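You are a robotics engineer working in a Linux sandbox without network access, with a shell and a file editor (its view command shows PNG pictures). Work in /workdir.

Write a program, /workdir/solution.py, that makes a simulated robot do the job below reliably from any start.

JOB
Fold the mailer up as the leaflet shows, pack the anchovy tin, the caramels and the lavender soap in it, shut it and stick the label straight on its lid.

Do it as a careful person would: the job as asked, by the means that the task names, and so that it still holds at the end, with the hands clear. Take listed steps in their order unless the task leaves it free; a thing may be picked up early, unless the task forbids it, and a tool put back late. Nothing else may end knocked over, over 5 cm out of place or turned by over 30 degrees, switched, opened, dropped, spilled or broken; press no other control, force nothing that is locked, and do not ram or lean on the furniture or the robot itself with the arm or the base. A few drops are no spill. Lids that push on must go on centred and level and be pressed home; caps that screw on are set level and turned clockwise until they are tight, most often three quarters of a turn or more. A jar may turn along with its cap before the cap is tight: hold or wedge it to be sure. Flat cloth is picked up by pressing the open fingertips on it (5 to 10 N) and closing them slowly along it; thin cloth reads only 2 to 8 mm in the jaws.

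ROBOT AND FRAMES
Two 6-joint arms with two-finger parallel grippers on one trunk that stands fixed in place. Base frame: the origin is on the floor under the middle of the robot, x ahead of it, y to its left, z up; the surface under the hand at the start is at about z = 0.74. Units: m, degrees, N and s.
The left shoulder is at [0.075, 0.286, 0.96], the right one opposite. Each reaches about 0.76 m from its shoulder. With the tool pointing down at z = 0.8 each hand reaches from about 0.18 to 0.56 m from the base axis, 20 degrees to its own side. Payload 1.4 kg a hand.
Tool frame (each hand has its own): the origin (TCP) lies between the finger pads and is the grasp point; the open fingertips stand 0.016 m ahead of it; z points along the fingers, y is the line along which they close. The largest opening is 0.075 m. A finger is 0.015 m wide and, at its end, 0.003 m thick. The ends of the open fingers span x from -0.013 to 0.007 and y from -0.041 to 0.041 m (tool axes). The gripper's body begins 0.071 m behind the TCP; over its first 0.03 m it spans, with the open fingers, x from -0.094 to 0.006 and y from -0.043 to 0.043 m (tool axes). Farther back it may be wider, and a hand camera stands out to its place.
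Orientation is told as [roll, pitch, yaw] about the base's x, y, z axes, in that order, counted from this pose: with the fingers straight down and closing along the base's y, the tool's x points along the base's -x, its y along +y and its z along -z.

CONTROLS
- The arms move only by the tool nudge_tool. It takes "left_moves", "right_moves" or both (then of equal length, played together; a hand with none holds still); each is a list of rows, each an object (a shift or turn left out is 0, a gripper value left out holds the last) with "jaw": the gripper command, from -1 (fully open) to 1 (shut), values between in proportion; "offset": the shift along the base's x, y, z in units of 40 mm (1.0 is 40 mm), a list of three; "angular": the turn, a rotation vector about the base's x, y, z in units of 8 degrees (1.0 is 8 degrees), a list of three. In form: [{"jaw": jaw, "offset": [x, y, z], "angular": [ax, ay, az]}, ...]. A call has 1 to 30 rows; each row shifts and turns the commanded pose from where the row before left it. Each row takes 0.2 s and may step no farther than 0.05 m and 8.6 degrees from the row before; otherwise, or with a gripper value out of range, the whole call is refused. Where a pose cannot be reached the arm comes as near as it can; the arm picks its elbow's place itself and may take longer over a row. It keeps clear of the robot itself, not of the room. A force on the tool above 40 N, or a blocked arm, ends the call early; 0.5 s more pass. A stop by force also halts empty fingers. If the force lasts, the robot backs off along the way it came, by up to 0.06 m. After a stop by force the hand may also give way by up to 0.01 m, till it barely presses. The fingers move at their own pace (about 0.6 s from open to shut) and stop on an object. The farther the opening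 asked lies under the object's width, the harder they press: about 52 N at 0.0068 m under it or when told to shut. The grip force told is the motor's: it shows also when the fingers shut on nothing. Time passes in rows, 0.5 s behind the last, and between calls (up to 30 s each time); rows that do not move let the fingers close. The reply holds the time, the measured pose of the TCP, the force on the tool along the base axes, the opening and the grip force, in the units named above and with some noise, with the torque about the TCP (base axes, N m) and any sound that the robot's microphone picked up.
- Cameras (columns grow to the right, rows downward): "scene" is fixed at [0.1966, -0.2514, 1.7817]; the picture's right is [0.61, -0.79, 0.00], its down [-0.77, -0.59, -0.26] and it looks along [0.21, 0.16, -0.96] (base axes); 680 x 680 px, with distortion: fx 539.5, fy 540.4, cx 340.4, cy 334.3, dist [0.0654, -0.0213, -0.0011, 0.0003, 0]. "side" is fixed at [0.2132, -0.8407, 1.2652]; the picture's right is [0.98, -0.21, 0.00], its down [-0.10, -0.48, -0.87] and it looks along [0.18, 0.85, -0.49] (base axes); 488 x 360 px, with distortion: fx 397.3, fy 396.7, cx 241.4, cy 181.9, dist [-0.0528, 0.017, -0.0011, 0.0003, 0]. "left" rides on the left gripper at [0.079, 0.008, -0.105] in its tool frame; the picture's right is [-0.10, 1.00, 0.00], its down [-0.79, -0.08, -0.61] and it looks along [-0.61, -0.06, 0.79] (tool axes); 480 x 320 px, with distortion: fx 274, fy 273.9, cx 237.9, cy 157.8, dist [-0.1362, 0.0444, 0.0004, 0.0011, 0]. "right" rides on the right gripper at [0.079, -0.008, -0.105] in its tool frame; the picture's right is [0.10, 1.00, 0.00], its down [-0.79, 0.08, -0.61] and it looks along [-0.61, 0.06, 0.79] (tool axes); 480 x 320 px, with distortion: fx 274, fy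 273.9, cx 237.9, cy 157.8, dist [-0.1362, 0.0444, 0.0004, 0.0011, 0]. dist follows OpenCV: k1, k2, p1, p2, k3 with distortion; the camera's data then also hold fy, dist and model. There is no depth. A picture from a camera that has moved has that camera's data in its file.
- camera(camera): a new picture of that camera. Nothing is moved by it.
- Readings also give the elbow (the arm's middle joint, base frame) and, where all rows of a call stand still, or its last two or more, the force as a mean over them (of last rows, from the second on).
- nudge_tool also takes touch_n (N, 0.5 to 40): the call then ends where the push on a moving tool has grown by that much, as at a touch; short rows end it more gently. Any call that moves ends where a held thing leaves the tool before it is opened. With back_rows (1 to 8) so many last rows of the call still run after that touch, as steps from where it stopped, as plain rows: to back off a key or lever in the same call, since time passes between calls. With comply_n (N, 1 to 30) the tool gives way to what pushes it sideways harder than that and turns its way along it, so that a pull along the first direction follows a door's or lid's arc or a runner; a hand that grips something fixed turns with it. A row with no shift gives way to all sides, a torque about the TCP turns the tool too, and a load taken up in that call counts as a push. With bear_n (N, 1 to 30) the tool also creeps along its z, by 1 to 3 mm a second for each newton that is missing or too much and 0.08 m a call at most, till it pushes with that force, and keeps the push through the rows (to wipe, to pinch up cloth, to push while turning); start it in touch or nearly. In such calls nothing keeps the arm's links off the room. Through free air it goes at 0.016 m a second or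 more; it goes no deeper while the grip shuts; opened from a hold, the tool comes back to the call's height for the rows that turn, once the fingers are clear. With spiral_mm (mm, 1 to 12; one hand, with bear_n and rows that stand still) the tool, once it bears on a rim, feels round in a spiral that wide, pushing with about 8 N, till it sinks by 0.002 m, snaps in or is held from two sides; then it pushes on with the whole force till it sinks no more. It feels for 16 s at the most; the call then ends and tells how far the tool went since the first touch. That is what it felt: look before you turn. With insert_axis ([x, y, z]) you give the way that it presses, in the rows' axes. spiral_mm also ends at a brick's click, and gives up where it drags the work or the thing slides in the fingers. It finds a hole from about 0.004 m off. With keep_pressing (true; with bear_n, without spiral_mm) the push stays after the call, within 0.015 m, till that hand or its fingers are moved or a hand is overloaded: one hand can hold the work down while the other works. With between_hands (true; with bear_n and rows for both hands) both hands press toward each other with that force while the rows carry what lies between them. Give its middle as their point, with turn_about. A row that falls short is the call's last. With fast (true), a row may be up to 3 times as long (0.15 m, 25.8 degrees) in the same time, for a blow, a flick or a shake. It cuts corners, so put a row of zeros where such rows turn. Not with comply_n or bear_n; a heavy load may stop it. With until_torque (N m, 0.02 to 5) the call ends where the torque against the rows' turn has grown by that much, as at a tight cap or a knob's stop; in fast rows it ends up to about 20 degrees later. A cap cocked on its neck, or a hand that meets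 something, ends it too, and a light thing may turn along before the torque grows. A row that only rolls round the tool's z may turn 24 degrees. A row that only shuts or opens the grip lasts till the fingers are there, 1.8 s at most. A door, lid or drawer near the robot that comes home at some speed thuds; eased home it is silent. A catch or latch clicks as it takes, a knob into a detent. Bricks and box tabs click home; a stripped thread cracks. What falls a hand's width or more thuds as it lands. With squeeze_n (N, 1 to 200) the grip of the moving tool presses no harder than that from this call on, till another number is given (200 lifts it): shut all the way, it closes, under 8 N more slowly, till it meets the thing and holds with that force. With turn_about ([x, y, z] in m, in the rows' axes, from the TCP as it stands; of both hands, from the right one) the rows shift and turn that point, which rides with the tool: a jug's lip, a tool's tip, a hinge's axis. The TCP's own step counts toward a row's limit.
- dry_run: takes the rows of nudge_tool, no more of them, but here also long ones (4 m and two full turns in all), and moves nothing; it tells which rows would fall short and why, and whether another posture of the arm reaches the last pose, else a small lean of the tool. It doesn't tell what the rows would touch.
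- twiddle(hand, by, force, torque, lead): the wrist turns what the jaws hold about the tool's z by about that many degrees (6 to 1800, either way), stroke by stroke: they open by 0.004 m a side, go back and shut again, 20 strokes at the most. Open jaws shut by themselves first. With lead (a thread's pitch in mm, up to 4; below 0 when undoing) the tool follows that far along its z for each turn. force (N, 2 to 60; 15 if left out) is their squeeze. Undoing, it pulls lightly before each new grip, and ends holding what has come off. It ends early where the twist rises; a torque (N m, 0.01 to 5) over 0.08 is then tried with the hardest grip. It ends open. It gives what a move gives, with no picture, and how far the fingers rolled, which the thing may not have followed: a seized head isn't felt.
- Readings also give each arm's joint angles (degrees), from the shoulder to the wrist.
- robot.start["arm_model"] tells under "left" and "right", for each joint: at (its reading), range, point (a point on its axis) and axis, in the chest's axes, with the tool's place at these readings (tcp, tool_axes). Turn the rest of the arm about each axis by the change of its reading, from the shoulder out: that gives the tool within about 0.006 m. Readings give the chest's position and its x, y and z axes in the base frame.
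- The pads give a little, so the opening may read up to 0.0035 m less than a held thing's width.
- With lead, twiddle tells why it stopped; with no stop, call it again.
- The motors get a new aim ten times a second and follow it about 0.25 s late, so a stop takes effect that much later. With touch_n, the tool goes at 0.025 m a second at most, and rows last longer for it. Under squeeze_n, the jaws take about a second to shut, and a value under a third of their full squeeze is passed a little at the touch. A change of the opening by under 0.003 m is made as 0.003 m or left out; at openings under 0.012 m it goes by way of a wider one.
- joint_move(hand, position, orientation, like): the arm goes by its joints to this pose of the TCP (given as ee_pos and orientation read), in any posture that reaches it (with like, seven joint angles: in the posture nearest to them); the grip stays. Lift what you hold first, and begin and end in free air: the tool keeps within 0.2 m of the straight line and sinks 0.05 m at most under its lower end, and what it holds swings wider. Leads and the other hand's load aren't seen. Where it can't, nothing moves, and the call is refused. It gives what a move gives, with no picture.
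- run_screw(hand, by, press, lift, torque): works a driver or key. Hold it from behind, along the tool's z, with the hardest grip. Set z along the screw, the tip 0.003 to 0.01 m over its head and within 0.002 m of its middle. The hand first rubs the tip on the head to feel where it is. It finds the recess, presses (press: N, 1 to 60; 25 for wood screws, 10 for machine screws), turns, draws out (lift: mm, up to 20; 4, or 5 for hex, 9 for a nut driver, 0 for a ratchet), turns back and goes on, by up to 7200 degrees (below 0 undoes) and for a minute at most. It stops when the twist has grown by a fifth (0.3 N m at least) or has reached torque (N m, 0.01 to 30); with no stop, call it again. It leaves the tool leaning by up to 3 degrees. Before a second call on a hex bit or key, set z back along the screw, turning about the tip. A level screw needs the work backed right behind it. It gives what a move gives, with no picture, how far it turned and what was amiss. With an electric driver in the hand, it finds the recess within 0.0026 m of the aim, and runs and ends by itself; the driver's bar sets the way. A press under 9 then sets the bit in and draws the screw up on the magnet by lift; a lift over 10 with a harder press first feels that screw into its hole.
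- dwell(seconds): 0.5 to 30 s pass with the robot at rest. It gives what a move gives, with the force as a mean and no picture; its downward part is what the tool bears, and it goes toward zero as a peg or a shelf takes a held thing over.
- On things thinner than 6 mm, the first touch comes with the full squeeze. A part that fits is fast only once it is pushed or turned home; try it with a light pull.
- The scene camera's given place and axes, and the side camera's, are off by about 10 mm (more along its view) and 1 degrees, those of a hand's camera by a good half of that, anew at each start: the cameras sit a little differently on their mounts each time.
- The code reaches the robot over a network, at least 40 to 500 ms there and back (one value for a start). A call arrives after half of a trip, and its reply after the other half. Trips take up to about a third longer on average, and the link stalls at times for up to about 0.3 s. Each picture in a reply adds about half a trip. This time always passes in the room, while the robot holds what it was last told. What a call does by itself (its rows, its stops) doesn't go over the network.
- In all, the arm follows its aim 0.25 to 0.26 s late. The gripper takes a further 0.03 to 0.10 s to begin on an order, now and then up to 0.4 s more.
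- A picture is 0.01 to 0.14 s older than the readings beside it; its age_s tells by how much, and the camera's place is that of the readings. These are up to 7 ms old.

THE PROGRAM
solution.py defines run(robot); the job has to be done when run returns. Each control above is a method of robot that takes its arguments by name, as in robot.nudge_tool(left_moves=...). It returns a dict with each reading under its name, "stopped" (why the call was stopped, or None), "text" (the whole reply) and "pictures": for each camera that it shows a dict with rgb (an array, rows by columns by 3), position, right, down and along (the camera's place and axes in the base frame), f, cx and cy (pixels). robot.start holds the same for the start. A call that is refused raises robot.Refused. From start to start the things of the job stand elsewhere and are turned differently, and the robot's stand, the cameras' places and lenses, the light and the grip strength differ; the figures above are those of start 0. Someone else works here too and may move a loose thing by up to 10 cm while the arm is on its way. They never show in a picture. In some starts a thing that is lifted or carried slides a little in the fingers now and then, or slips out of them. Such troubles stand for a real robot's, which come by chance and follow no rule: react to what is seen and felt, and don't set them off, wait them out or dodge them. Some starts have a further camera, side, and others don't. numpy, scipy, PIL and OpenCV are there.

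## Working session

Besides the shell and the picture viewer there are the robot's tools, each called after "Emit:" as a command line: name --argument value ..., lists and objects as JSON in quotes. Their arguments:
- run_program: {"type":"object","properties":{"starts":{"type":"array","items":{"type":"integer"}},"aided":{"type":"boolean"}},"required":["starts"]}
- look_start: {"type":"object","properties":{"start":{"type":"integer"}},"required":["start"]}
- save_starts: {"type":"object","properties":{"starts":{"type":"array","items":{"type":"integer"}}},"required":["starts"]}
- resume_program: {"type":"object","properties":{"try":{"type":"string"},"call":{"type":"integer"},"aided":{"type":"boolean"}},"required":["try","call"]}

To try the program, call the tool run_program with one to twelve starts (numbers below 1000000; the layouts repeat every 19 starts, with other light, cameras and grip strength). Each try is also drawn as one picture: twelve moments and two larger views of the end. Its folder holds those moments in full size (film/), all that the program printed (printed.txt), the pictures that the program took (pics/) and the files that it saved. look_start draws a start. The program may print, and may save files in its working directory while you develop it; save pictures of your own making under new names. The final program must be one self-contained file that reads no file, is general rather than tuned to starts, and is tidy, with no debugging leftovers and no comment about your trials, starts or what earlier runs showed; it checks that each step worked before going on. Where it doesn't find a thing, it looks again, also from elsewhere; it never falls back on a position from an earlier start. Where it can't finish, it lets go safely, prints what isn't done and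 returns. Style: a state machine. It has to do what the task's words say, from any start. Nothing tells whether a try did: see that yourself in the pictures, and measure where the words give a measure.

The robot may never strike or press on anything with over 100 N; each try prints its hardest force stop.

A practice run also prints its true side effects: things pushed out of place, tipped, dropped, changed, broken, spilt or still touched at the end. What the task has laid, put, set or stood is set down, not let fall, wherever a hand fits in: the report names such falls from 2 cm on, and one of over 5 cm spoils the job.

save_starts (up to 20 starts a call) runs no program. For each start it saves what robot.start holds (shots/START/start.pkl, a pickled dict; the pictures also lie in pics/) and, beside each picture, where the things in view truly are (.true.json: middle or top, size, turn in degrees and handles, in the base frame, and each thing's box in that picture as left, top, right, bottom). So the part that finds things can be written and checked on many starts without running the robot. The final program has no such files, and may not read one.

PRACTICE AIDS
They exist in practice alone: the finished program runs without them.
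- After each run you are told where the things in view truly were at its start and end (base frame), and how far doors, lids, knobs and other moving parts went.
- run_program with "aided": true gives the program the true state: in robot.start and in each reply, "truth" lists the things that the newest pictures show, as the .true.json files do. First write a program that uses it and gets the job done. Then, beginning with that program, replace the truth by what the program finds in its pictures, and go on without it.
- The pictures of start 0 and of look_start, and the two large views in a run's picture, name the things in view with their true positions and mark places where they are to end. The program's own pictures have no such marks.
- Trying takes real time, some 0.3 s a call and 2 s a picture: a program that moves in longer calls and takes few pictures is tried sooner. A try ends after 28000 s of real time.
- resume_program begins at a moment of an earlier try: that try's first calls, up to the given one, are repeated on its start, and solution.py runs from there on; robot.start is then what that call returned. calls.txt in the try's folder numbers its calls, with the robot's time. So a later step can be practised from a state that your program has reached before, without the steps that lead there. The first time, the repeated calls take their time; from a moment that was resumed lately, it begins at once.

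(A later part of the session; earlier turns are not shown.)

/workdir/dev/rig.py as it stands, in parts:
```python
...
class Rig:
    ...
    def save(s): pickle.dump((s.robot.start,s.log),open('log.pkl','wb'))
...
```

```bash
cd /workdir; cat src/z_job.py; cat src/d_base.py
```

```text
# ---------------------------------------------------------------- the job

# A step: whether it is done, its moves, the choices of arguments for them, and how far creases may be folded afterwards.
Step = namedtuple("Step", "name done moves ways ranges")
ATTEMPTS, MISHAPS = 5, 30
# For each kind of crease: its first and its greatest fold, the angle to which it should spring back, and the least that will do.
FOLDS = {"back": (150, 160, 86, 74), "front": (152, 160, 86, 74), "ear": (142, 158, 86, 66), "wing": (155, 165, 92, 74),
         "tuck": (105, 125, 55, 38)}


class Job(Planner):
    """The state machine. Each state is a method that gives the next state."""

    def __init__(self, hands):
        super().__init__(hands)
        self.step, self.way, self.attempts, self.mishaps, self.surveyed = None, None, Counter(), 0, False

    def further(self, crease):
        """How far to fold a crease for it to spring back as it should."""
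        first, most, aim, _ = FOLDS[crease.split()[-1]]
        last = self.folds.get(crease, 0.0)
        return first if last < first else min(last + max(aim - self.angles[crease], 0.0) / 0.55, most)

    def stays(self, crease, short):
        """Whether a crease is no more than so many degrees short of its angle, or will do and can't be folded farther."""
        _, most, aim, least = FOLDS[crease.split()[-1]]
        return self.angles[crease] > (least if self.folds.get(crease, 0.0) >= most else aim - short)

    def agenda(self):
        """The steps in their order."""
        a, further, stays, sides = self.angles, self.further, self.stays, ("right", "left")
        begun = bool(self.locked) or max(a[c] for c in CREASES if "ear" in c) > 30
        back = {("back",): (20, 116), ("lid",): (-16, 24), **{(h + " wing",): (-8, 32) for h in HANDS},
                **{(h + " back ear",): (-24, 12) for h in HANDS}}
        steps = [Step("crease the front and back walls", min(a["front"], a["back"]) > 24, "crease_walls", [(h,) for h in sides],
                      {("back",): (0, 72), ("front",): (0, 72)}),
                 Step("raise the back wall", a["back"] > 43, "overfold_back", [(h, 105) for h in HANDS], back),
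                 Step("stand the back wall up", begun or stays("back", 5), "overfold_back", [(h, further("back")) for h in HANDS], back),
                 Step("stand the front wall up", begun or stays("front", 5), "overfold_front", [(h, further("front")) for h in sides],
                      {("front",): (20, 116), **{(h + " front ear",): (-24, 12) for h in HANDS}})]
        for hand, end in (("right", "front"), ("left", "front"), ("right", "back"), ("left", "back")):
            ear = f"{hand} {end} ear"
            steps.append(Step(f"fold the {ear} in", a[hand + " outer"] > 35 or stays(ear, 11), "fold_ear",
                              [(hand, end, further(ear))], {(ear,): (-20, 120)}))
        for hand in sides:
            bends = {(hand + " outer",): (0, 96), (hand + " top", hand + " inner"): (0, 30)}
            steps.append(Step(f"raise the {hand} side", a[hand + " outer"] > 35, "raise_side", [(hand,)], bends))
            steps.append(Step(f"roll the {hand} side in", hand in self.locked, "roll_side", [(hand, twist) for twist in (8, 15)],
                              {(hand + " outer",): (0, 96), (hand + " top",): (0, 92), (hand + " inner",): (0, 116),
                               ("front",): (68, 96), ("back",): (68, 96),
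                               **{(f"{OTHER[hand]} {end} ear",): (40, 108) for end in ("front", "back")}}))
        steps += [Step(f"pack the {name}", name in self.stowed, "pack", [(name,)], {}) for name in GOODS]
        for hand in sides:
            wing = hand + " wing"
            steps.append(Step(f"fold the {wing} in", a["lid"] > 60 or stays(wing, 11), "fold_wing", [(hand, further(wing))],
                              {("lid",): (-20, 28), (wing,): (0, 120)}))
        steps.append(Step("crease the tuck flap", a["lid"] > 60 or stays("tuck", 10), "crease_tuck", [(further("tuck"),)],
                          {("lid",): (-20, 28), ("tuck",): (0, 100)}))
        steps.append(Step("shut the lid", a["lid"] > 85, "shut_lid", [(110,)], {("lid",): (0, 96)}))
        steps.append(Step("stick the label on", self.labelled, "stick_label", [self.label_grip()], {}))
        return steps

    def withdraw(self, hand):
        """Ease any push, let go of the card, and draw back; a load stays in the jaws."""
        arm = self.hands[hand]
        if hand in self.loads and self.hands.carrying and not self.holding(self.carried):
            self.release(hand, 0.075)
        self.hands.ease(hand)
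        if hand not in self.loads and arm.opening > 0.0015:
            self.hands.grip(hand, jaws_at(min(arm.opening + 0.02, 0.075)), squeeze_n=200)
        arm.contact, router = TIP, self.router(hand)
        if arm.tip[2] < TABLE + 0.14:
            ways = [shifted(arm.goal, 0.07 * unit(way)) for way in (-arm.goal[:3, 2], UP - arm.goal[:3, 2], UP, arm.points[0] - arm.tip)]
            self.hands.go(hand, max(ways, key=lambda T: router.room(line(arm.goal, T, 0.01)).sum()), step=0.012)

    # ------------------------------------------------------------ states

    def surveying(self):
        self.survey()
        self.surveyed = True
        return "choosing"

    def choosing(self):
        self.step = next((step for step in self.agenda() if not step.done), None)
        if self.step is None:
            return "finishing"
        self.attempts[self.step.name] += 1
        return "arranging" if self.attempts[self.step.name] <= ATTEMPTS else "finishing"

    def arranging(self):
        enough = LEAST * max(1, self.attempts[self.step.name]) if self.way else np.inf
        self.way = self.arrange([step for step in self.agenda() if not step.done], enough)
        return "working"

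    def working(self):
        self.trace(f"== {self.step.name} {self.way}")
        getattr(self, self.step.moves)(*self.way)
        return "checking"

    def checking(self):
        for hand in HANDS:
            self.park(hand)
        self.expect(self.check(self.step.ranges, 0.005), "the mailer can't be seen")
        if self.step.moves == "roll_side" and self.attempts[self.step.name] > 1 and self.angles[self.way[0] + " outer"] > 82:
            self.lock(self.way[0])
        return "choosing"

    def recovering(self):
        """Get the hands clear, and find out how things stand."""
        self.mishaps += 1
        if self.mishaps > MISHAPS:
            return "finishing"
        if not self.surveyed:
            return "surveying"
        for move in (self.withdraw, self.park):
            for hand in sorted(HANDS, key=lambda h: h == self.holder):
                with suppress(Trouble):
                    move(hand)
        if not self.reassess(self.step.ranges):
            self.seek(["mailer"])
        loose = [name for name in GOODS if name not in self.stowed and not (self.hands.carrying and name == self.carried)]
        lost = [thing for thing in ["feeder"] * (not self.peeled) + loose if not self.locate(thing, 0.003)]
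        if lost:
            self.seek(lost)
        return "choosing"

    def finishing(self):
        for hand in HANDS:
            with suppress(Trouble, self.hands.robot.Refused):
                self.rise(hand, 0.1)
                self.park(hand) if self.surveyed else self.stand_aside(hand)
        left = [step.name for step in self.agenda() if not step.done] if self.surveyed else ["find the things"]
        print("Not done: " + "; ".join(left) if left else "The mailer is folded, packed, shut and labelled.")

    def advance(self, state):
        """Go through one state. Gives the next, or None at the end."""
        try:
            return getattr(self, state)()
        except (Trouble, self.hands.robot.Refused) as trouble:
            print(f"While {state}: {trouble}")
            if isinstance(trouble, Moved) and self.step:
                self.attempts[self.step.name] -= 0.75
            return "recovering"


def run(robot):
    job, state = Job(Hands(robot)), "surveying"
    while state:
        state = job.advance(state)


# ---------------------------------------------------------------- looking and getting about

AHEAD, LEFT = np.array([1.0, 0.0, 0.0]), np.array([0.0, 1.0, 0.0])
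SPINE = np.array([0.007, 0.0, 0.016])  # the end of the fingers' straight edge
AREAS = {"mailer": (0.18, 0.62, -0.3, 0.38), "feeder": (0.25, 0.8, -0.65, 0.2), "leaflet": (0.5, 0.95, -0.4, 0.5),
         **{name: (0.15, 0.8, -0.62, 0.68) for name in GOODS}}
YAWS = {"mailer": np.arange(0, 360, 6), "feeder": np.arange(-70, 71, 10), "leaflet": np.arange(-32, 33, 4),
        **{name: np.arange(0, 180, 15) for name in GOODS}}


class Moved(Trouble):
    """A thing is no longer where the hand set out for."""


def jaws_at(opening):
    return 1 - 2 * opening / 0.075


def sided(hand, yaw, ahead, leftward):
    """Tool axes as given for work on the left side, mirrored for the right."""
    return aim(SIDE[hand] * yaw, ahead, SIDE[hand] * leftward)


def agreement(marks, name):
    """How many marks of a thing or a panel the pictures should show, and the share of them that they do."""
    agreed = [ok for *owners, ok in marks if name in owners]
    return len(agreed), sum(agreed) / max(len(agreed), 1)


class Worker:
    """Looks at the things and moves the hands among them. Poses called local are in the mailer's frame."""

    def __init__(self, hands):
        self.hands, self.sight = hands, Sight(hands)
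        self.angles, self.square = dict.fromkeys(CREASES, 0.0), set()
        self.loads, self.edges, self.views, self.marks = {}, [], [], []

    @property
    def box(self):
        return self.sight.pose("mailer")

    def expect(self, condition, otherwise):
        if not condition:
            raise Trouble(otherwise)

    def trace(self, text, hand=None, tip=TIP):
        pass

    # ------------------------------------------------------------ looking

    def take_views(self, cameras=None):
        """New pictures; a hand that presses on something is bent, and takes none."""
        self.views = [self.sight.view(c) for c in cameras or self.sight.cameras if c not in HANDS or length(self.hands[c].push) < 5]

    def tell_creases(self):
        self.sight.state[STATE["creases"]] = np.radians([self.angles[c] for c in CREASES])

    def fit(self, things, slack):
        """Fit to the newest pictures; slack holds the creases that are in more doubt than usual."""
        self.tell_creases()
        return self.sight.fit(self.views, things, [0.5 if c in self.square else slack.get(c, 2.0 if self.angles[c] else 0.7) for c in CREASES])

    def search(self, thing, near=False):
        """Search the newest pictures for a thing: near its last place, or all over."""
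        area, yaws, height = AREAS.get(thing), YAWS.get(thing), TABLE
        if near:
            x, y, height = self.sight.pose(thing)[:3, 3]
            area = (x - 0.14, x + 0.14, y - 0.14, y + 0.14)
            yaws = heading(self.sight.pose(thing)) + np.arange(-60, 61, 6) if thing in ("mailer", "label") else yaws
        self.tell_creases()
        pose, match = self.sight.find(self.views, thing, area, yaws, height)
        self.trace(f"search {thing} {match:.2f}")
        return pose if match > (0.2 if thing == "leaflet" else 0.45) else None

    def locate(self, thing, stirred=0.0, slack={}, anywhere=False):
        """Measure a thing in the newest pictures, where it may have shifted by so much.

        Gives the share of its edges that agree, or 0 if it wasn't seen.
        """
        sight, tries = self.sight, []
        for searching in (False, True):
            kept, known = (sight.state.copy(), sight.doubt.copy(), dict(sight.heights)), thing in sight.heights
            pose = self.search(thing, known and not anywhere) if searching else sight.pose(thing) if known else None
            if pose is not None:
                shift = 0.012 if searching else stirred
                sight.suppose(thing, pose, shift, shift * (300 if thing == "mailer" else 700))
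                state, doubt, marks = self.fit([thing], slack)
                count, share = agreement(marks, thing)
                self.trace(f"locate {thing} {count} {share:.2f}")
                if count >= 8:
                    tries.append((share - 0.1 * searching, pose, state, doubt, marks))
            sight.state, sight.doubt, sight.heights = kept
            if tries and tries[-1][0] > 0.72:
                break
        share, pose, state, doubt, self.marks = max(tries, key=lambda t: t[0], default=(0,) * 5)
        if share < 0.45:
            return 0.0
        sight.heights[thing] = pose[2, 3]
        sight.accept(state, doubt)
        if thing == "mailer":
            for crease, angle in zip(CREASES, np.degrees(state[STATE["creases"]])):
                if crease not in self.square and (self.angles[crease] or crease in slack):
                    self.angles[crease] = angle
        return share

    def look(self, stirred=0.003, slack={}, cameras=None):
        """Look at the mailer. Tells whether it was seen."""
        self.take_views(cameras)
        return self.locate("mailer", stirred, slack)

    def measure(self, creases, low, high):
        """Find in the newest pictures how far some creases, which bend alike, are folded."""
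        self.tell_creases()
        step, expected = 4.0 / len(creases), self.angles[creases[0]]
        angles = np.arange(low, high + 1.0, step) + 1e-3
        moving = "floor" if creases[0] == self.sight.root else creases[0]
        best = angles[(self.sight.scan(self.views, creases, angles, step, moving) - 0.04 * abs(angles - expected)).argmax()]
        new, old = self.sight.scan(self.views, creases, [best, expected], step, "floor")
        self.trace(f"scan {creases[0]} {expected:.0f} {best:.0f} {new - old:.0f}")
        if new - old > 0.05 * abs(best - expected):
            self.angles.update(dict.fromkeys(creases, best))

    def check(self, ranges, stirred=0.003):
        """Look at the mailer after work on some creases; ranges tells for each group how far it may be folded now."""
        self.take_views()
        return self.assess(ranges, stirred)

    def assess(self, ranges, stirred):
        """Measure the creases that were worked on, and any other whose panel isn't where it should be."""
        ranges = {group: span for group, span in ranges.items() if group[0] not in self.square}
        worked = [crease for group in ranges for crease in group]
        seen = self.locate("mailer", stirred, dict.fromkeys(worked, 6.0))
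        for group, span in ranges.items():
            self.measure(group, *span)
        seen = self.locate("mailer", 0.001 if seen else stirred, dict.fromkeys(worked, 2.5))
        counts = {c: agreement(self.marks, c) for c in CREASES if seen and c not in worked and c not in self.square
                  and not ("ear" in c and self.angles[c.split()[0] + " outer"] > 35)}
        strays = [crease for crease, (count, share) in counts.items() if count >= 10 and share < 0.45]
        for crease in strays:
            self.measure((crease,), -20 * ("ear" in crease), 116)
        return self.locate("mailer", 0.001, dict.fromkeys(strays, 2.5)) if strays else seen

    def reassess(self, ranges):
        """Look at the mailer after a mishap: till its sides are up, it may lie on its floor or on its back."""
        sight, outcomes = self.sight, []
        self.take_views()
        for root in ("floor", "back") if 3 < max(self.angles["back"], 90 * (("back",) in ranges)) else ("floor",):
            kept = sight.state.copy(), sight.doubt.copy(), dict(self.angles)
            sight.root = root
            outcomes.append((self.assess(ranges, 0.008) + 0.03 * (root == "floor"), root, sight.state, sight.doubt, self.angles))
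            sight.state, sight.doubt, self.angles = kept
            if outcomes[0][0] > 0.85:
                break
        share, sight.root, state, doubt, self.angles = max(outcomes, key=lambda outcome: outcome[0])
        sight.accept(state, doubt)
        return share > 0.4

    # ------------------------------------------------------------ getting about

    def solid(self, thing):
        """A slab that covers a thing other than the mailer."""
        pose = self.sight.pose(thing)
        if thing == "feeder":
            return Slab(pose, np.vstack([FEEDER, LABEL]), FEEDER_TOP + 0.002)
        if thing == "leaflet":
            return Slab(pose @ LEAFLET @ frame(-0.05 * UP), rectangle(0.3, 0.425) + [0.148, 0], 0.05)
        return Slab(pose, rectangle(*GOODS[thing]["size"][:2]), GOODS[thing]["size"][2])

    def solids(self, *but):
        return [self.solid(thing) for thing in self.sight.heights if thing not in ("mailer", "label") + but]

    def panels(self):
        """The local pose of each panel."""
        poses = folded(self.angles)
        return {name: inverse(poses[self.sight.root]) @ poses[name] for name in PANELS}

    def outline(self):
        """Local points along the edges of the panels."""
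        panels = self.panels()
        return np.vstack([place(panels[p.name], np.vstack([p.corners, p.marks[1::3, :3]])) for p in PARTS if p.thing == "mailer"])

    def router(self, hand, jaw=None, but=()):
        opening = self.hands[hand].opening if jaw is None else 0.075 * (1 - jaw) / 2
        raised = [Slab(self.box @ T, PANELS[name][3], CARD) for name, T in self.panels().items() if abs(T[2, 2] - 1) + abs(T[2, 3]) > 0.003]
        return Router(self.hands, hand, raised + self.solids(*but), opening, self.loads.get(hand))

    def rise(self, hand, height):
        """Lift a hand to a height: straight up, or where its arm is stretched, toward the shoulder."""
        arm = self.hands[hand]
        lift, inward = TABLE + height - place(arm.goal, TIP)[2], unit((arm.points[0] - arm.goal[:3, 3]) * [1, 1, 0])
        if lift > 0.002:
            ends = [shifted(arm.goal, lift * (UP + share * inward)) for share in (0, 0.3, 0.7)]
            self.hands.go(hand, max(ends, key=lambda T: min(arm.slack(arm.posture(T)), 0.0)))

    def travel(self, hand, pose, height, jaw=None):
        """To a pose, by way of a height over the table."""
        self.rise(hand, min(height, 0.1))
        self.hands.anchor(hand)
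        router, fall = self.router(hand, jaw), max(0.0, TABLE + height - place(pose, TIP)[2])
        ways = [way * fall * share for share in (1, 0.5) for way in (UP, UP / 2 + pose[:3, 2] / min(2 * pose[2, 2], -1), pose[:3, 2] / min(pose[2, 2], -0.5))]
        above = max((shifted(pose, way) for way in ways), key=lambda T: min(0.012, router.room(line(pose, T, 0.02)).min()))
        self.trace(f"room {hand[0]} {router.room(line(pose, above, 0.02) + [pose]).min() * 1e3:.0f}")
        self.hands.go(hand, *router.route(above), pose, jaw=jaw, rest=1, free=True)

    def reach(self, hand, local, height, jaw=None):
        self.travel(hand, self.box @ local, height, jaw)

    def approach(self, hand, local, height, jaw=None):
        """Travel to a local pose, and make sure there that the mailer has stayed."""
        aimed = self.box @ local
        self.reach(hand, local, height, jaw)
        seen = self.look(cameras=["scene", *HANDS]) or self.look(0.01)
        if not seen or length((self.box @ local - aimed)[:3, 3]) > 0.012:
            raise Moved("the mailer has moved")
        if length(gap(self.box @ local, self.hands[hand].goal)[:3]) > 0.0015:
            self.go(hand, local, step=0.004, rest=1, free=True)

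    def park(self, hand):
        """Wait beside the mailer, with the camera on it."""
        x, y = self.box[:2, 3]
        pose = tip_at([max(x - 0.07, 0.29), y + SIDE[hand] * 0.25, TABLE + 0.16], sided(hand, -25, 8, -14))
        if length(gap(pose, self.hands[hand].goal)) > 0.04:
            self.travel(hand, pose, 0.12)

    def go(self, hand, *poses, push=None, **options):
        """Straight lines through local poses, with a local push."""
        self.hands.go(hand, *[self.box @ T for T in poses], push=None if push is None else self.box[:3, :3] @ push, **options)

    def follow(self, paths, jaws=None, pushes={}, **options):
        """Paths of local poses, with local pushes."""
        self.hands.follow({h: [self.box @ T for T in path] for h, path in paths.items()}, jaws,
                          pushes={h: np.asarray(p) @ self.box[:3, :3].T for h, p in pushes.items()}, **options)

    def press(self, hand, push, rows=3):
        self.hands.press(hand, self.box[:3, :3] @ push, rows)

    def take_along(self, hands, shifts):
        """Move a thing on which these hands press over the table, by a stack of ever greater shifts."""
        arms = {h: self.hands[h] for h in hands}
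        paths = {h: shifts @ tip_at(place(arm.pose, arm.contact), arm.goal[:3, :3], arm.contact) for h, arm in arms.items()}
        drags = {h: 2 * unit(np.gradient(place(paths[h], arm.contact), axis=0) + 1e-9) for h, arm in arms.items()}
        self.hands.follow(paths, pushes={h: drags[h] - 4 * UP for h in arms}, rest=2)
        for _ in range(3):
            lags = [(place(arm.goal, arm.contact) - place(arm.pose, arm.contact)) * [1, 1, 0] for arm in arms.values()]
            self.trace(f"lags {np.array(lags)[:, :2].ravel() * 1e3}")
            if max(map(length, lags)) < 0.003:
                break
            for arm, lag in zip(arms.values(), lags):
                arm.push = 2 * lag / max(length(lag), 0.004) - 4 * UP
            self.hands.send({h: [arm.correct()] * 3 for h, arm in arms.items()})

    def lift_off(self, hands):
        arms = {h: self.hands[h] for h in hands}
        self.hands.follow({h: [arm.goal] * 2 for h, arm in arms.items()}, pushes=dict.fromkeys(arms, -3 * UP))
        self.hands.follow({h: line(arm.goal, shifted(arm.goal, 0.025 * UP), 0.008) for h, arm in arms.items()})
        for arm in arms.values():
            arm.contact = TIP

    # ------------------------------------------------------------ the survey

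    def stand_aside(self, hand, x=0.28, y=0.5):
        pose = tip_at([x, SIDE[hand] * y, TABLE + 0.23], sided(hand, 0, 0, 0))
        self.hands.anchor(hand)
        jaw = None if hand in self.loads else OPEN
        self.hands.go(hand, *self.router(hand, jaw).route(pose), jaw=jaw, rest=1, free=True)

    def calibrate(self, hand):
        """Look at the blank from many sides, which tells the errors of the arm and of its camera."""
        views, mount = [], self.sight.view(hand).mount
        for swing in ((0, 0, 0), (-40, 22, 5), (-95, 8, -12), (-55, -6, -38), (0, 25, -20), (35, 8, -48), (85, 0, -35), (50, -10, -15)):
            R, router = sided(hand, *swing), self.router(hand, OPEN)
            ray = R @ unit([-0.42, 0, 1])
            target = place(self.box, [0.05, 0, 0])
            poses = [tip_at(target + shift - far * ray, R, mount[:3, 3]) for far in (0.3, 0.35)
                     for shift in np.array([(x, SIDE[hand] * y, 0) for y in (0, 0.06, 0.12) for x in (0, -0.05, 0.05, -0.1)])]
            poses = [T for T, room in zip(poses, router.room(poses)) if room > 0.025 and place(T, TIP)[2] > TABLE + 0.115]
            if poses:
                self.hands.go(hand, *router.route(poses[0]), rest=1, free=True)
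                self.look(cameras=[hand], stirred=0.0001)
                views += self.views
        self.expect(len(views) > 3, f"the {hand} hand can't look at the blank")
        self.sight.find_fingertips(hand, views)

    def seek(self, things):
        """Find things, from one place after another till all are found."""
        for x, y in ((0.28, 0.5), (0.26, 0.34), (0.24, 0.57), (0.37, 0.24)):
            for hand in sorted(HANDS, key=lambda h: -SIDE[h] * self.hands[h].tip[1]):
                self.stand_aside(hand, x, y)
            self.take_views()
            self.edges = max(self.edges, self.sight.table_edges(self.views[0]), key=len)
            if "leaflet" in things and self.search("leaflet") is not None:
                self.sight.suppose("leaflet", self.search("leaflet"))
            things = [t for t in things if not (t in self.sight.heights if t == "leaflet" else self.locate(t, 0.004, anywhere=True))]
            if not things:
                return
        self.expect(things == ["leaflet"], f"not found: {', '.join(things)}")

    def survey(self):
        self.hands.limber()
        self.seek(["mailer"])
        for hand in HANDS:
            self.calibrate(hand)
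            self.stand_aside(hand)
        self.seek(["mailer", "feeder", "leaflet", *GOODS])
```

```bash
cd /workdir; ls runs/094_start5/pics | grep png | tail -40; cat dev/rig2.py; tail -40 runs/094_start5/trace.txt
```

```text
856_scene.png
857_side.png
858_left.png
859_right.png
862_right.png
863_scene.png
869_scene.png
870_left.png
871_right.png
881_scene.png
882_side.png
883_left.png
884_right.png
888_scene.png
889_side.png
890_left.png
891_right.png
894_scene.png
895_left.png
896_right.png
901_scene.png
902_right.png
931_scene.png
932_side.png
933_left.png
934_right.png
937_scene.png
938_left.png
939_right.png
944_scene.png
945_left.png
975_scene.png
976_side.png
977_left.png
978_right.png
981_scene.png
982_left.png
983_right.png
988_scene.png
989_right.png
"""Harness for the vision-driven program: tracing against truth, snapshots, look logs."""
from devrun import *
from sol import *
import time,copy,traceback
cv2.setNumThreads(1)
NAMES={'mailer front wall':'front','mailer back wall':'back','mailer lid':'lid','mailer tuck flap':'tuck'}
for h in HANDS:
    NAMES.update({f'mailer {h} front ear':f'{h} front ear',f'mailer {h} back ear':f'{h} back ear',f'mailer {h} lid wing':f'{h} wing',f'mailer {h} outer wall':f'{h} outer',f'mailer {h} wall top':f'{h} top',f'mailer {h} inner wall':f'{h} inner'})
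AB={n:(''.join(w[0] for w in n.split()).upper()) for n in CREASES}
def true_pose(spy,n):
    t=spy.truth.get('label' if n=='feeder' else n)
    return t and on_table(*t['centre'][:2],t['yaw']+90*(n in('mailer','feeder','label')))
def _trace(self,text,hand=None,tip=TIP):
    spy=getattr(self.hands,'robot',None)
    if spy is None: return
    s=''
    if hand:
        a=self.hands[hand];I=inverse(self.box)
        s=f" {hand[0]} {place(I@a.pose,tip)*1e3} miss {(place(I@a.goal,tip)-place(I@a.pose,tip))*1e3} felt {I[:3,:3]@a.felt()}"
    print(f"  [{spy.n}] {text}{s}")
Worker.trace=_trace
_view=Sight.view
def view(self,camera,picture=None):
    v=_view(self,camera,picture);spy=self.hands.robot;v.n=getattr(spy,'n',0)
    if hasattr(spy,'fresh'): v.fresh=set(spy.fresh)
    return v
Sight.view=view
_locate=Worker.locate
def locate(self,thing,stirred=0.0,slack={},anywhere=False):
    spy=self.hands.robot
    if spy is None: return _locate(self,thing,stirred,slack,anywhere)
    rec=(thing,stirred,slack,self.sight.state.copy(),self.sight.doubt.astype(np.float32),dict(self.sight.heights),self.sight.root,dict(self.angles),[v.n for v in self.views])
    for v in self.views:
        if v.n not in spy.views:
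            w=copy.copy(v);w.rgb=cv2.imencode('.png',np.clip(v.rgb*150,0,255).astype(np.uint8))[1];w.hidden=cv2.imencode('.png',v.hidden.astype(np.uint8))[1];w.shades={};spy.views[v.n]=1;pickle.dump(('view',v.n,w),spy.looks)
    t0=time.time();ok=_locate(self,thing,stirred,slack,anywhere);fresh=set().union(*[v.fresh for v in self.views]);pickle.dump(('look',spy.n,rec,spy.truth,fresh),spy.looks);spy.looks.flush()
    s=f"  [{spy.n}] SEE {thing} {'' if ok else 'UNSEEN'}"
    if thing in self.sight.heights:
        P=self.sight.pose(thing);T=true_pose(spy,thing) if thing!='feeder' or not getattr(self,'peeled',0) else None;s+=' %.0f %.0f y%.1f'%(*P[:2,3]*1e3,heading(P))
        if T is not None: s+=' err %.0f %.0f %.1f'%(*(P-T)[:2,3]*1e3,wrap(heading(P)-heading(T),180 if thing in GOODS else 360))
    if thing=='mailer':
        tr={NAMES[n]:t['now'] for n,t in spy.truth.items() if n in NAMES and n in fresh};last=spy.__dict__.setdefault('lastA',{})
        for c,a in self.angles.items():
            if abs(a-last.get(c,0))>2 or (c in tr and abs(a-tr[c])>4): s+=f" {AB[c]}={a:.0f}"+(f"({tr[c]:.0f})" if c in tr else '');last[c]=a
    print(s,'%.1fs'%(time.time()-t0));return ok
Worker.locate=locate
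def top():
    return getattr(S,'Job',Worker)
def begin(robot,run=None,n=0):
    spy=Spy(robot,n);spy.views={};spy.looks=open('looks.pkl','wb');pickle.dump(('start',robot.start),spy.looks);sys.stdout=open('trace.txt','w',buffering=1)
    if run is None: w=top()(Hands(spy))
    else:
        w,tr=restore(run,n);w.__class__=top();w.hands.robot=spy;spy.truth={**tr,**spy.truth};w.views=[]
        if 'rolled' in w.__dict__: w.square=set();w.locked=set();[w.lock(h) for h in w.__dict__.pop('rolled')]
        for k,v in top()(w.hands).__dict__.items(): w.__dict__.setdefault(k,v)
    return w,spy
def keep(w):
    v=w.views;w.views=[];st=w.__dict__.pop('step',None);snap((w,w.hands.robot.truth),w.hands);w.views=v;w.step=st
def drive(w,state='choosing',until=None,most=99,mishaps=3,tries=3):
    """Run the state machine; stop before a step whose name holds `until`."""
    spy=w.hands.robot;n=0;n0=spy.n;t0=time.time()
    try:
        while state:
            if state=='choosing' and spy.n>n0: keep(w)
            if state=='recovering' and w.mishaps>=mishaps or state=='arranging' and w.attempts[w.step.name]>tries: break
            if state=='arranging':
                n+=1
                if n>most or until and until in w.step.name: break
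            if hasattr(w,'advance'): state=w.advance(state)
            else: state=getattr(w,state)()
    except Exception: traceback.print_exc(file=sys.stdout)
    finally: print('END',state,spy.n,'%.0fs'%(time.time()-t0),time.strftime('%H:%M'),spy.angles(),'|',spy.box());finish(spy)
_init=Trouble.__init__
def _ti(s,*a): _init(s,*a);print('  !!',*a,[f.name for f in traceback.extract_stack()][-6:-1])
Trouble.__init__=_ti
def finish(spy):
    import resource
    print('cpu %.0fs mem %dMB'%(time.process_time(),resource.getrusage(0).ru_maxrss/1024));sys.stdout.flush();sys.stdout=sys.__stdout__
  [970] forked [30, 104, 34, 24, 0] 0.038 r [ -8.   10.7 138.9] miss [3.6 4.3 3.6] felt [ 0.9  1.  -4.6]
  [971] forked [45, 105, 34, 26, 0] 0.0382 r [-23.9  10.4 122.1] miss [2.5 4.6 0.5] felt [ 1.9  1.8 -5.7]
  [972] forked [56, 110, 34, 27, 0] 0.0382 r [-33.9  10.4 103.5] miss [4.7 4.6 1.9] felt [ 3.3  1.9 -5. ]
  [973] forked [69, 110, 33, 27, 0] 0.0372 r [-40.7  11.   78.5] miss [4.6 4.  6.5] felt [ 2.   0.7 -2.1]
  [974] forked [73, 75, 27, 26, 0] 0.0446 r [-41.8  12.9  81.5] miss [-3.9  2.1  2.4] felt [-2.1 -0.4 -1.5]
  [975] forked [81, 25, 22, 25, 0] 0.0476 r [-46.5  12.9  74.7] miss [-6.   2.1  4.2] felt [-2.5 -1.   0.6]
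  [976] forked [91, -8, 22, 24, 0] 0.0448 r [-47.4  12.3  64.9] miss [-7.   2.7  0.7] felt [-1.1  0.3 -5.7]
  [981] room r 84
  [986] locate mailer 377 0.89
  [986] SEE mailer  388 7 y0.7 err -9 7 1.7 L=94(91) T=90(88) 0.3s
  [986] scan lid 94 84 -31
  [986] locate mailer 377 0.90
  [986] SEE mailer  388 7 y0.7 err -9 7 1.7 0.3s
--- snapshot at call 986
  [986] rooms [22.]
  [986] == stick the label on (50, -30)
  [987] room r 20
  [990] locate feeder 62 0.95
  [990] SEE feeder  448 -406 y-3.4 err -0 10 1.6 0.0s
  [995] pinched 0.0004 r [  24.6 -412.4   86.5] miss [ -2.    0.7 -13.5] felt [ 2.6 -3.1 -4.7]
  [1000] peeled (131, np.float64(0.04580152671755725)) r [  26.  -410.7  168.9] miss [-1.3 -1.2 -3.9] felt [ 1.2 -1.3 -0.8]
  [1001] room r 7
  [1005] locate mailer 190 0.92
  [1005] SEE mailer  388 7 y0.8 err -9 7 1.8 0.2s
  [1019] locate mailer 299 0.90
  [1019] SEE mailer  388 7 y0.9 err -9 7 1.9 L=95(91) LI=90(86) 0.2s
  [1019] locate label 129 0.72
  [1019] SEE label  397 -15 y2.1 err -8 7 1.1 0.1s
  [1020] room r 28
  [1024] locate mailer 178 0.92
  [1024] SEE mailer  387 7 y0.9 err -10 7 1.9 L=95(91) LI=90(86) 0.2s
  [1044] room r 87
  [1049] locate mailer 379 0.88
  [1049] SEE mailer  387 7 y0.8 err -10 7 1.8 L=95(91) LI=90(86) 0.3s
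  [1049] locate mailer 379 0.88
  [1049] SEE mailer  387 7 y0.8 err -10 7 1.8 L=96(91) LI=90(86) 0.3s
--- snapshot at call 1049
The mailer is folded, packed, shut and labelled.
END None 1049 1366s 15:07 BW=91 FW=89 LBE=90? LFE=90? LIW=86 LLW=90 LOW=90 LWT=94 L=91 RBE=90? RFE=90? RIW=87 RLW=93 ROW=90 RWT=93 TF=88 | 397 0 741 y-1 t0
cpu 26s mem 221MB
```

```bash
cd /workdir; python3 - <<'E'
from PIL import Image
import glob,os
d='runs/094_start5/pics/'
fs=sorted([f for f in os.listdir(d) if f.endswith('.png') and int(f.split('_')[0])>=1040],key=lambda f:int(f.split('_')[0]))
print(fs)
sel=[f for f in fs if 'right' in f][:6]
W=Image.new('RGB',(480*3,640))
for i,f in enumerate(sel):
    W.paste(Image.open(d+f),(480*(i%3),320*(i//3)))
W.save('/tmp/v.png');print(sel)
E
```

```text
['1040_left.png', '1041_right.png', '1044_right.png', '1045_scene.png', '1052_scene.png', '1053_side.png', '1054_left.png', '1055_right.png', '1058_scene.png', '1059_left.png', '1060_right.png', '1071_scene.png', '1072_side.png', '1073_left.png', '1074_right.png', '1077_scene.png', '1078_left.png', '1079_right.png', '1101_scene.png', '1102_side.png', '1103_left.png', '1104_right.png']
['1041_right.png', '1044_right.png', '1055_right.png', '1060_right.png', '1074_right.png', '1079_right.png']
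```

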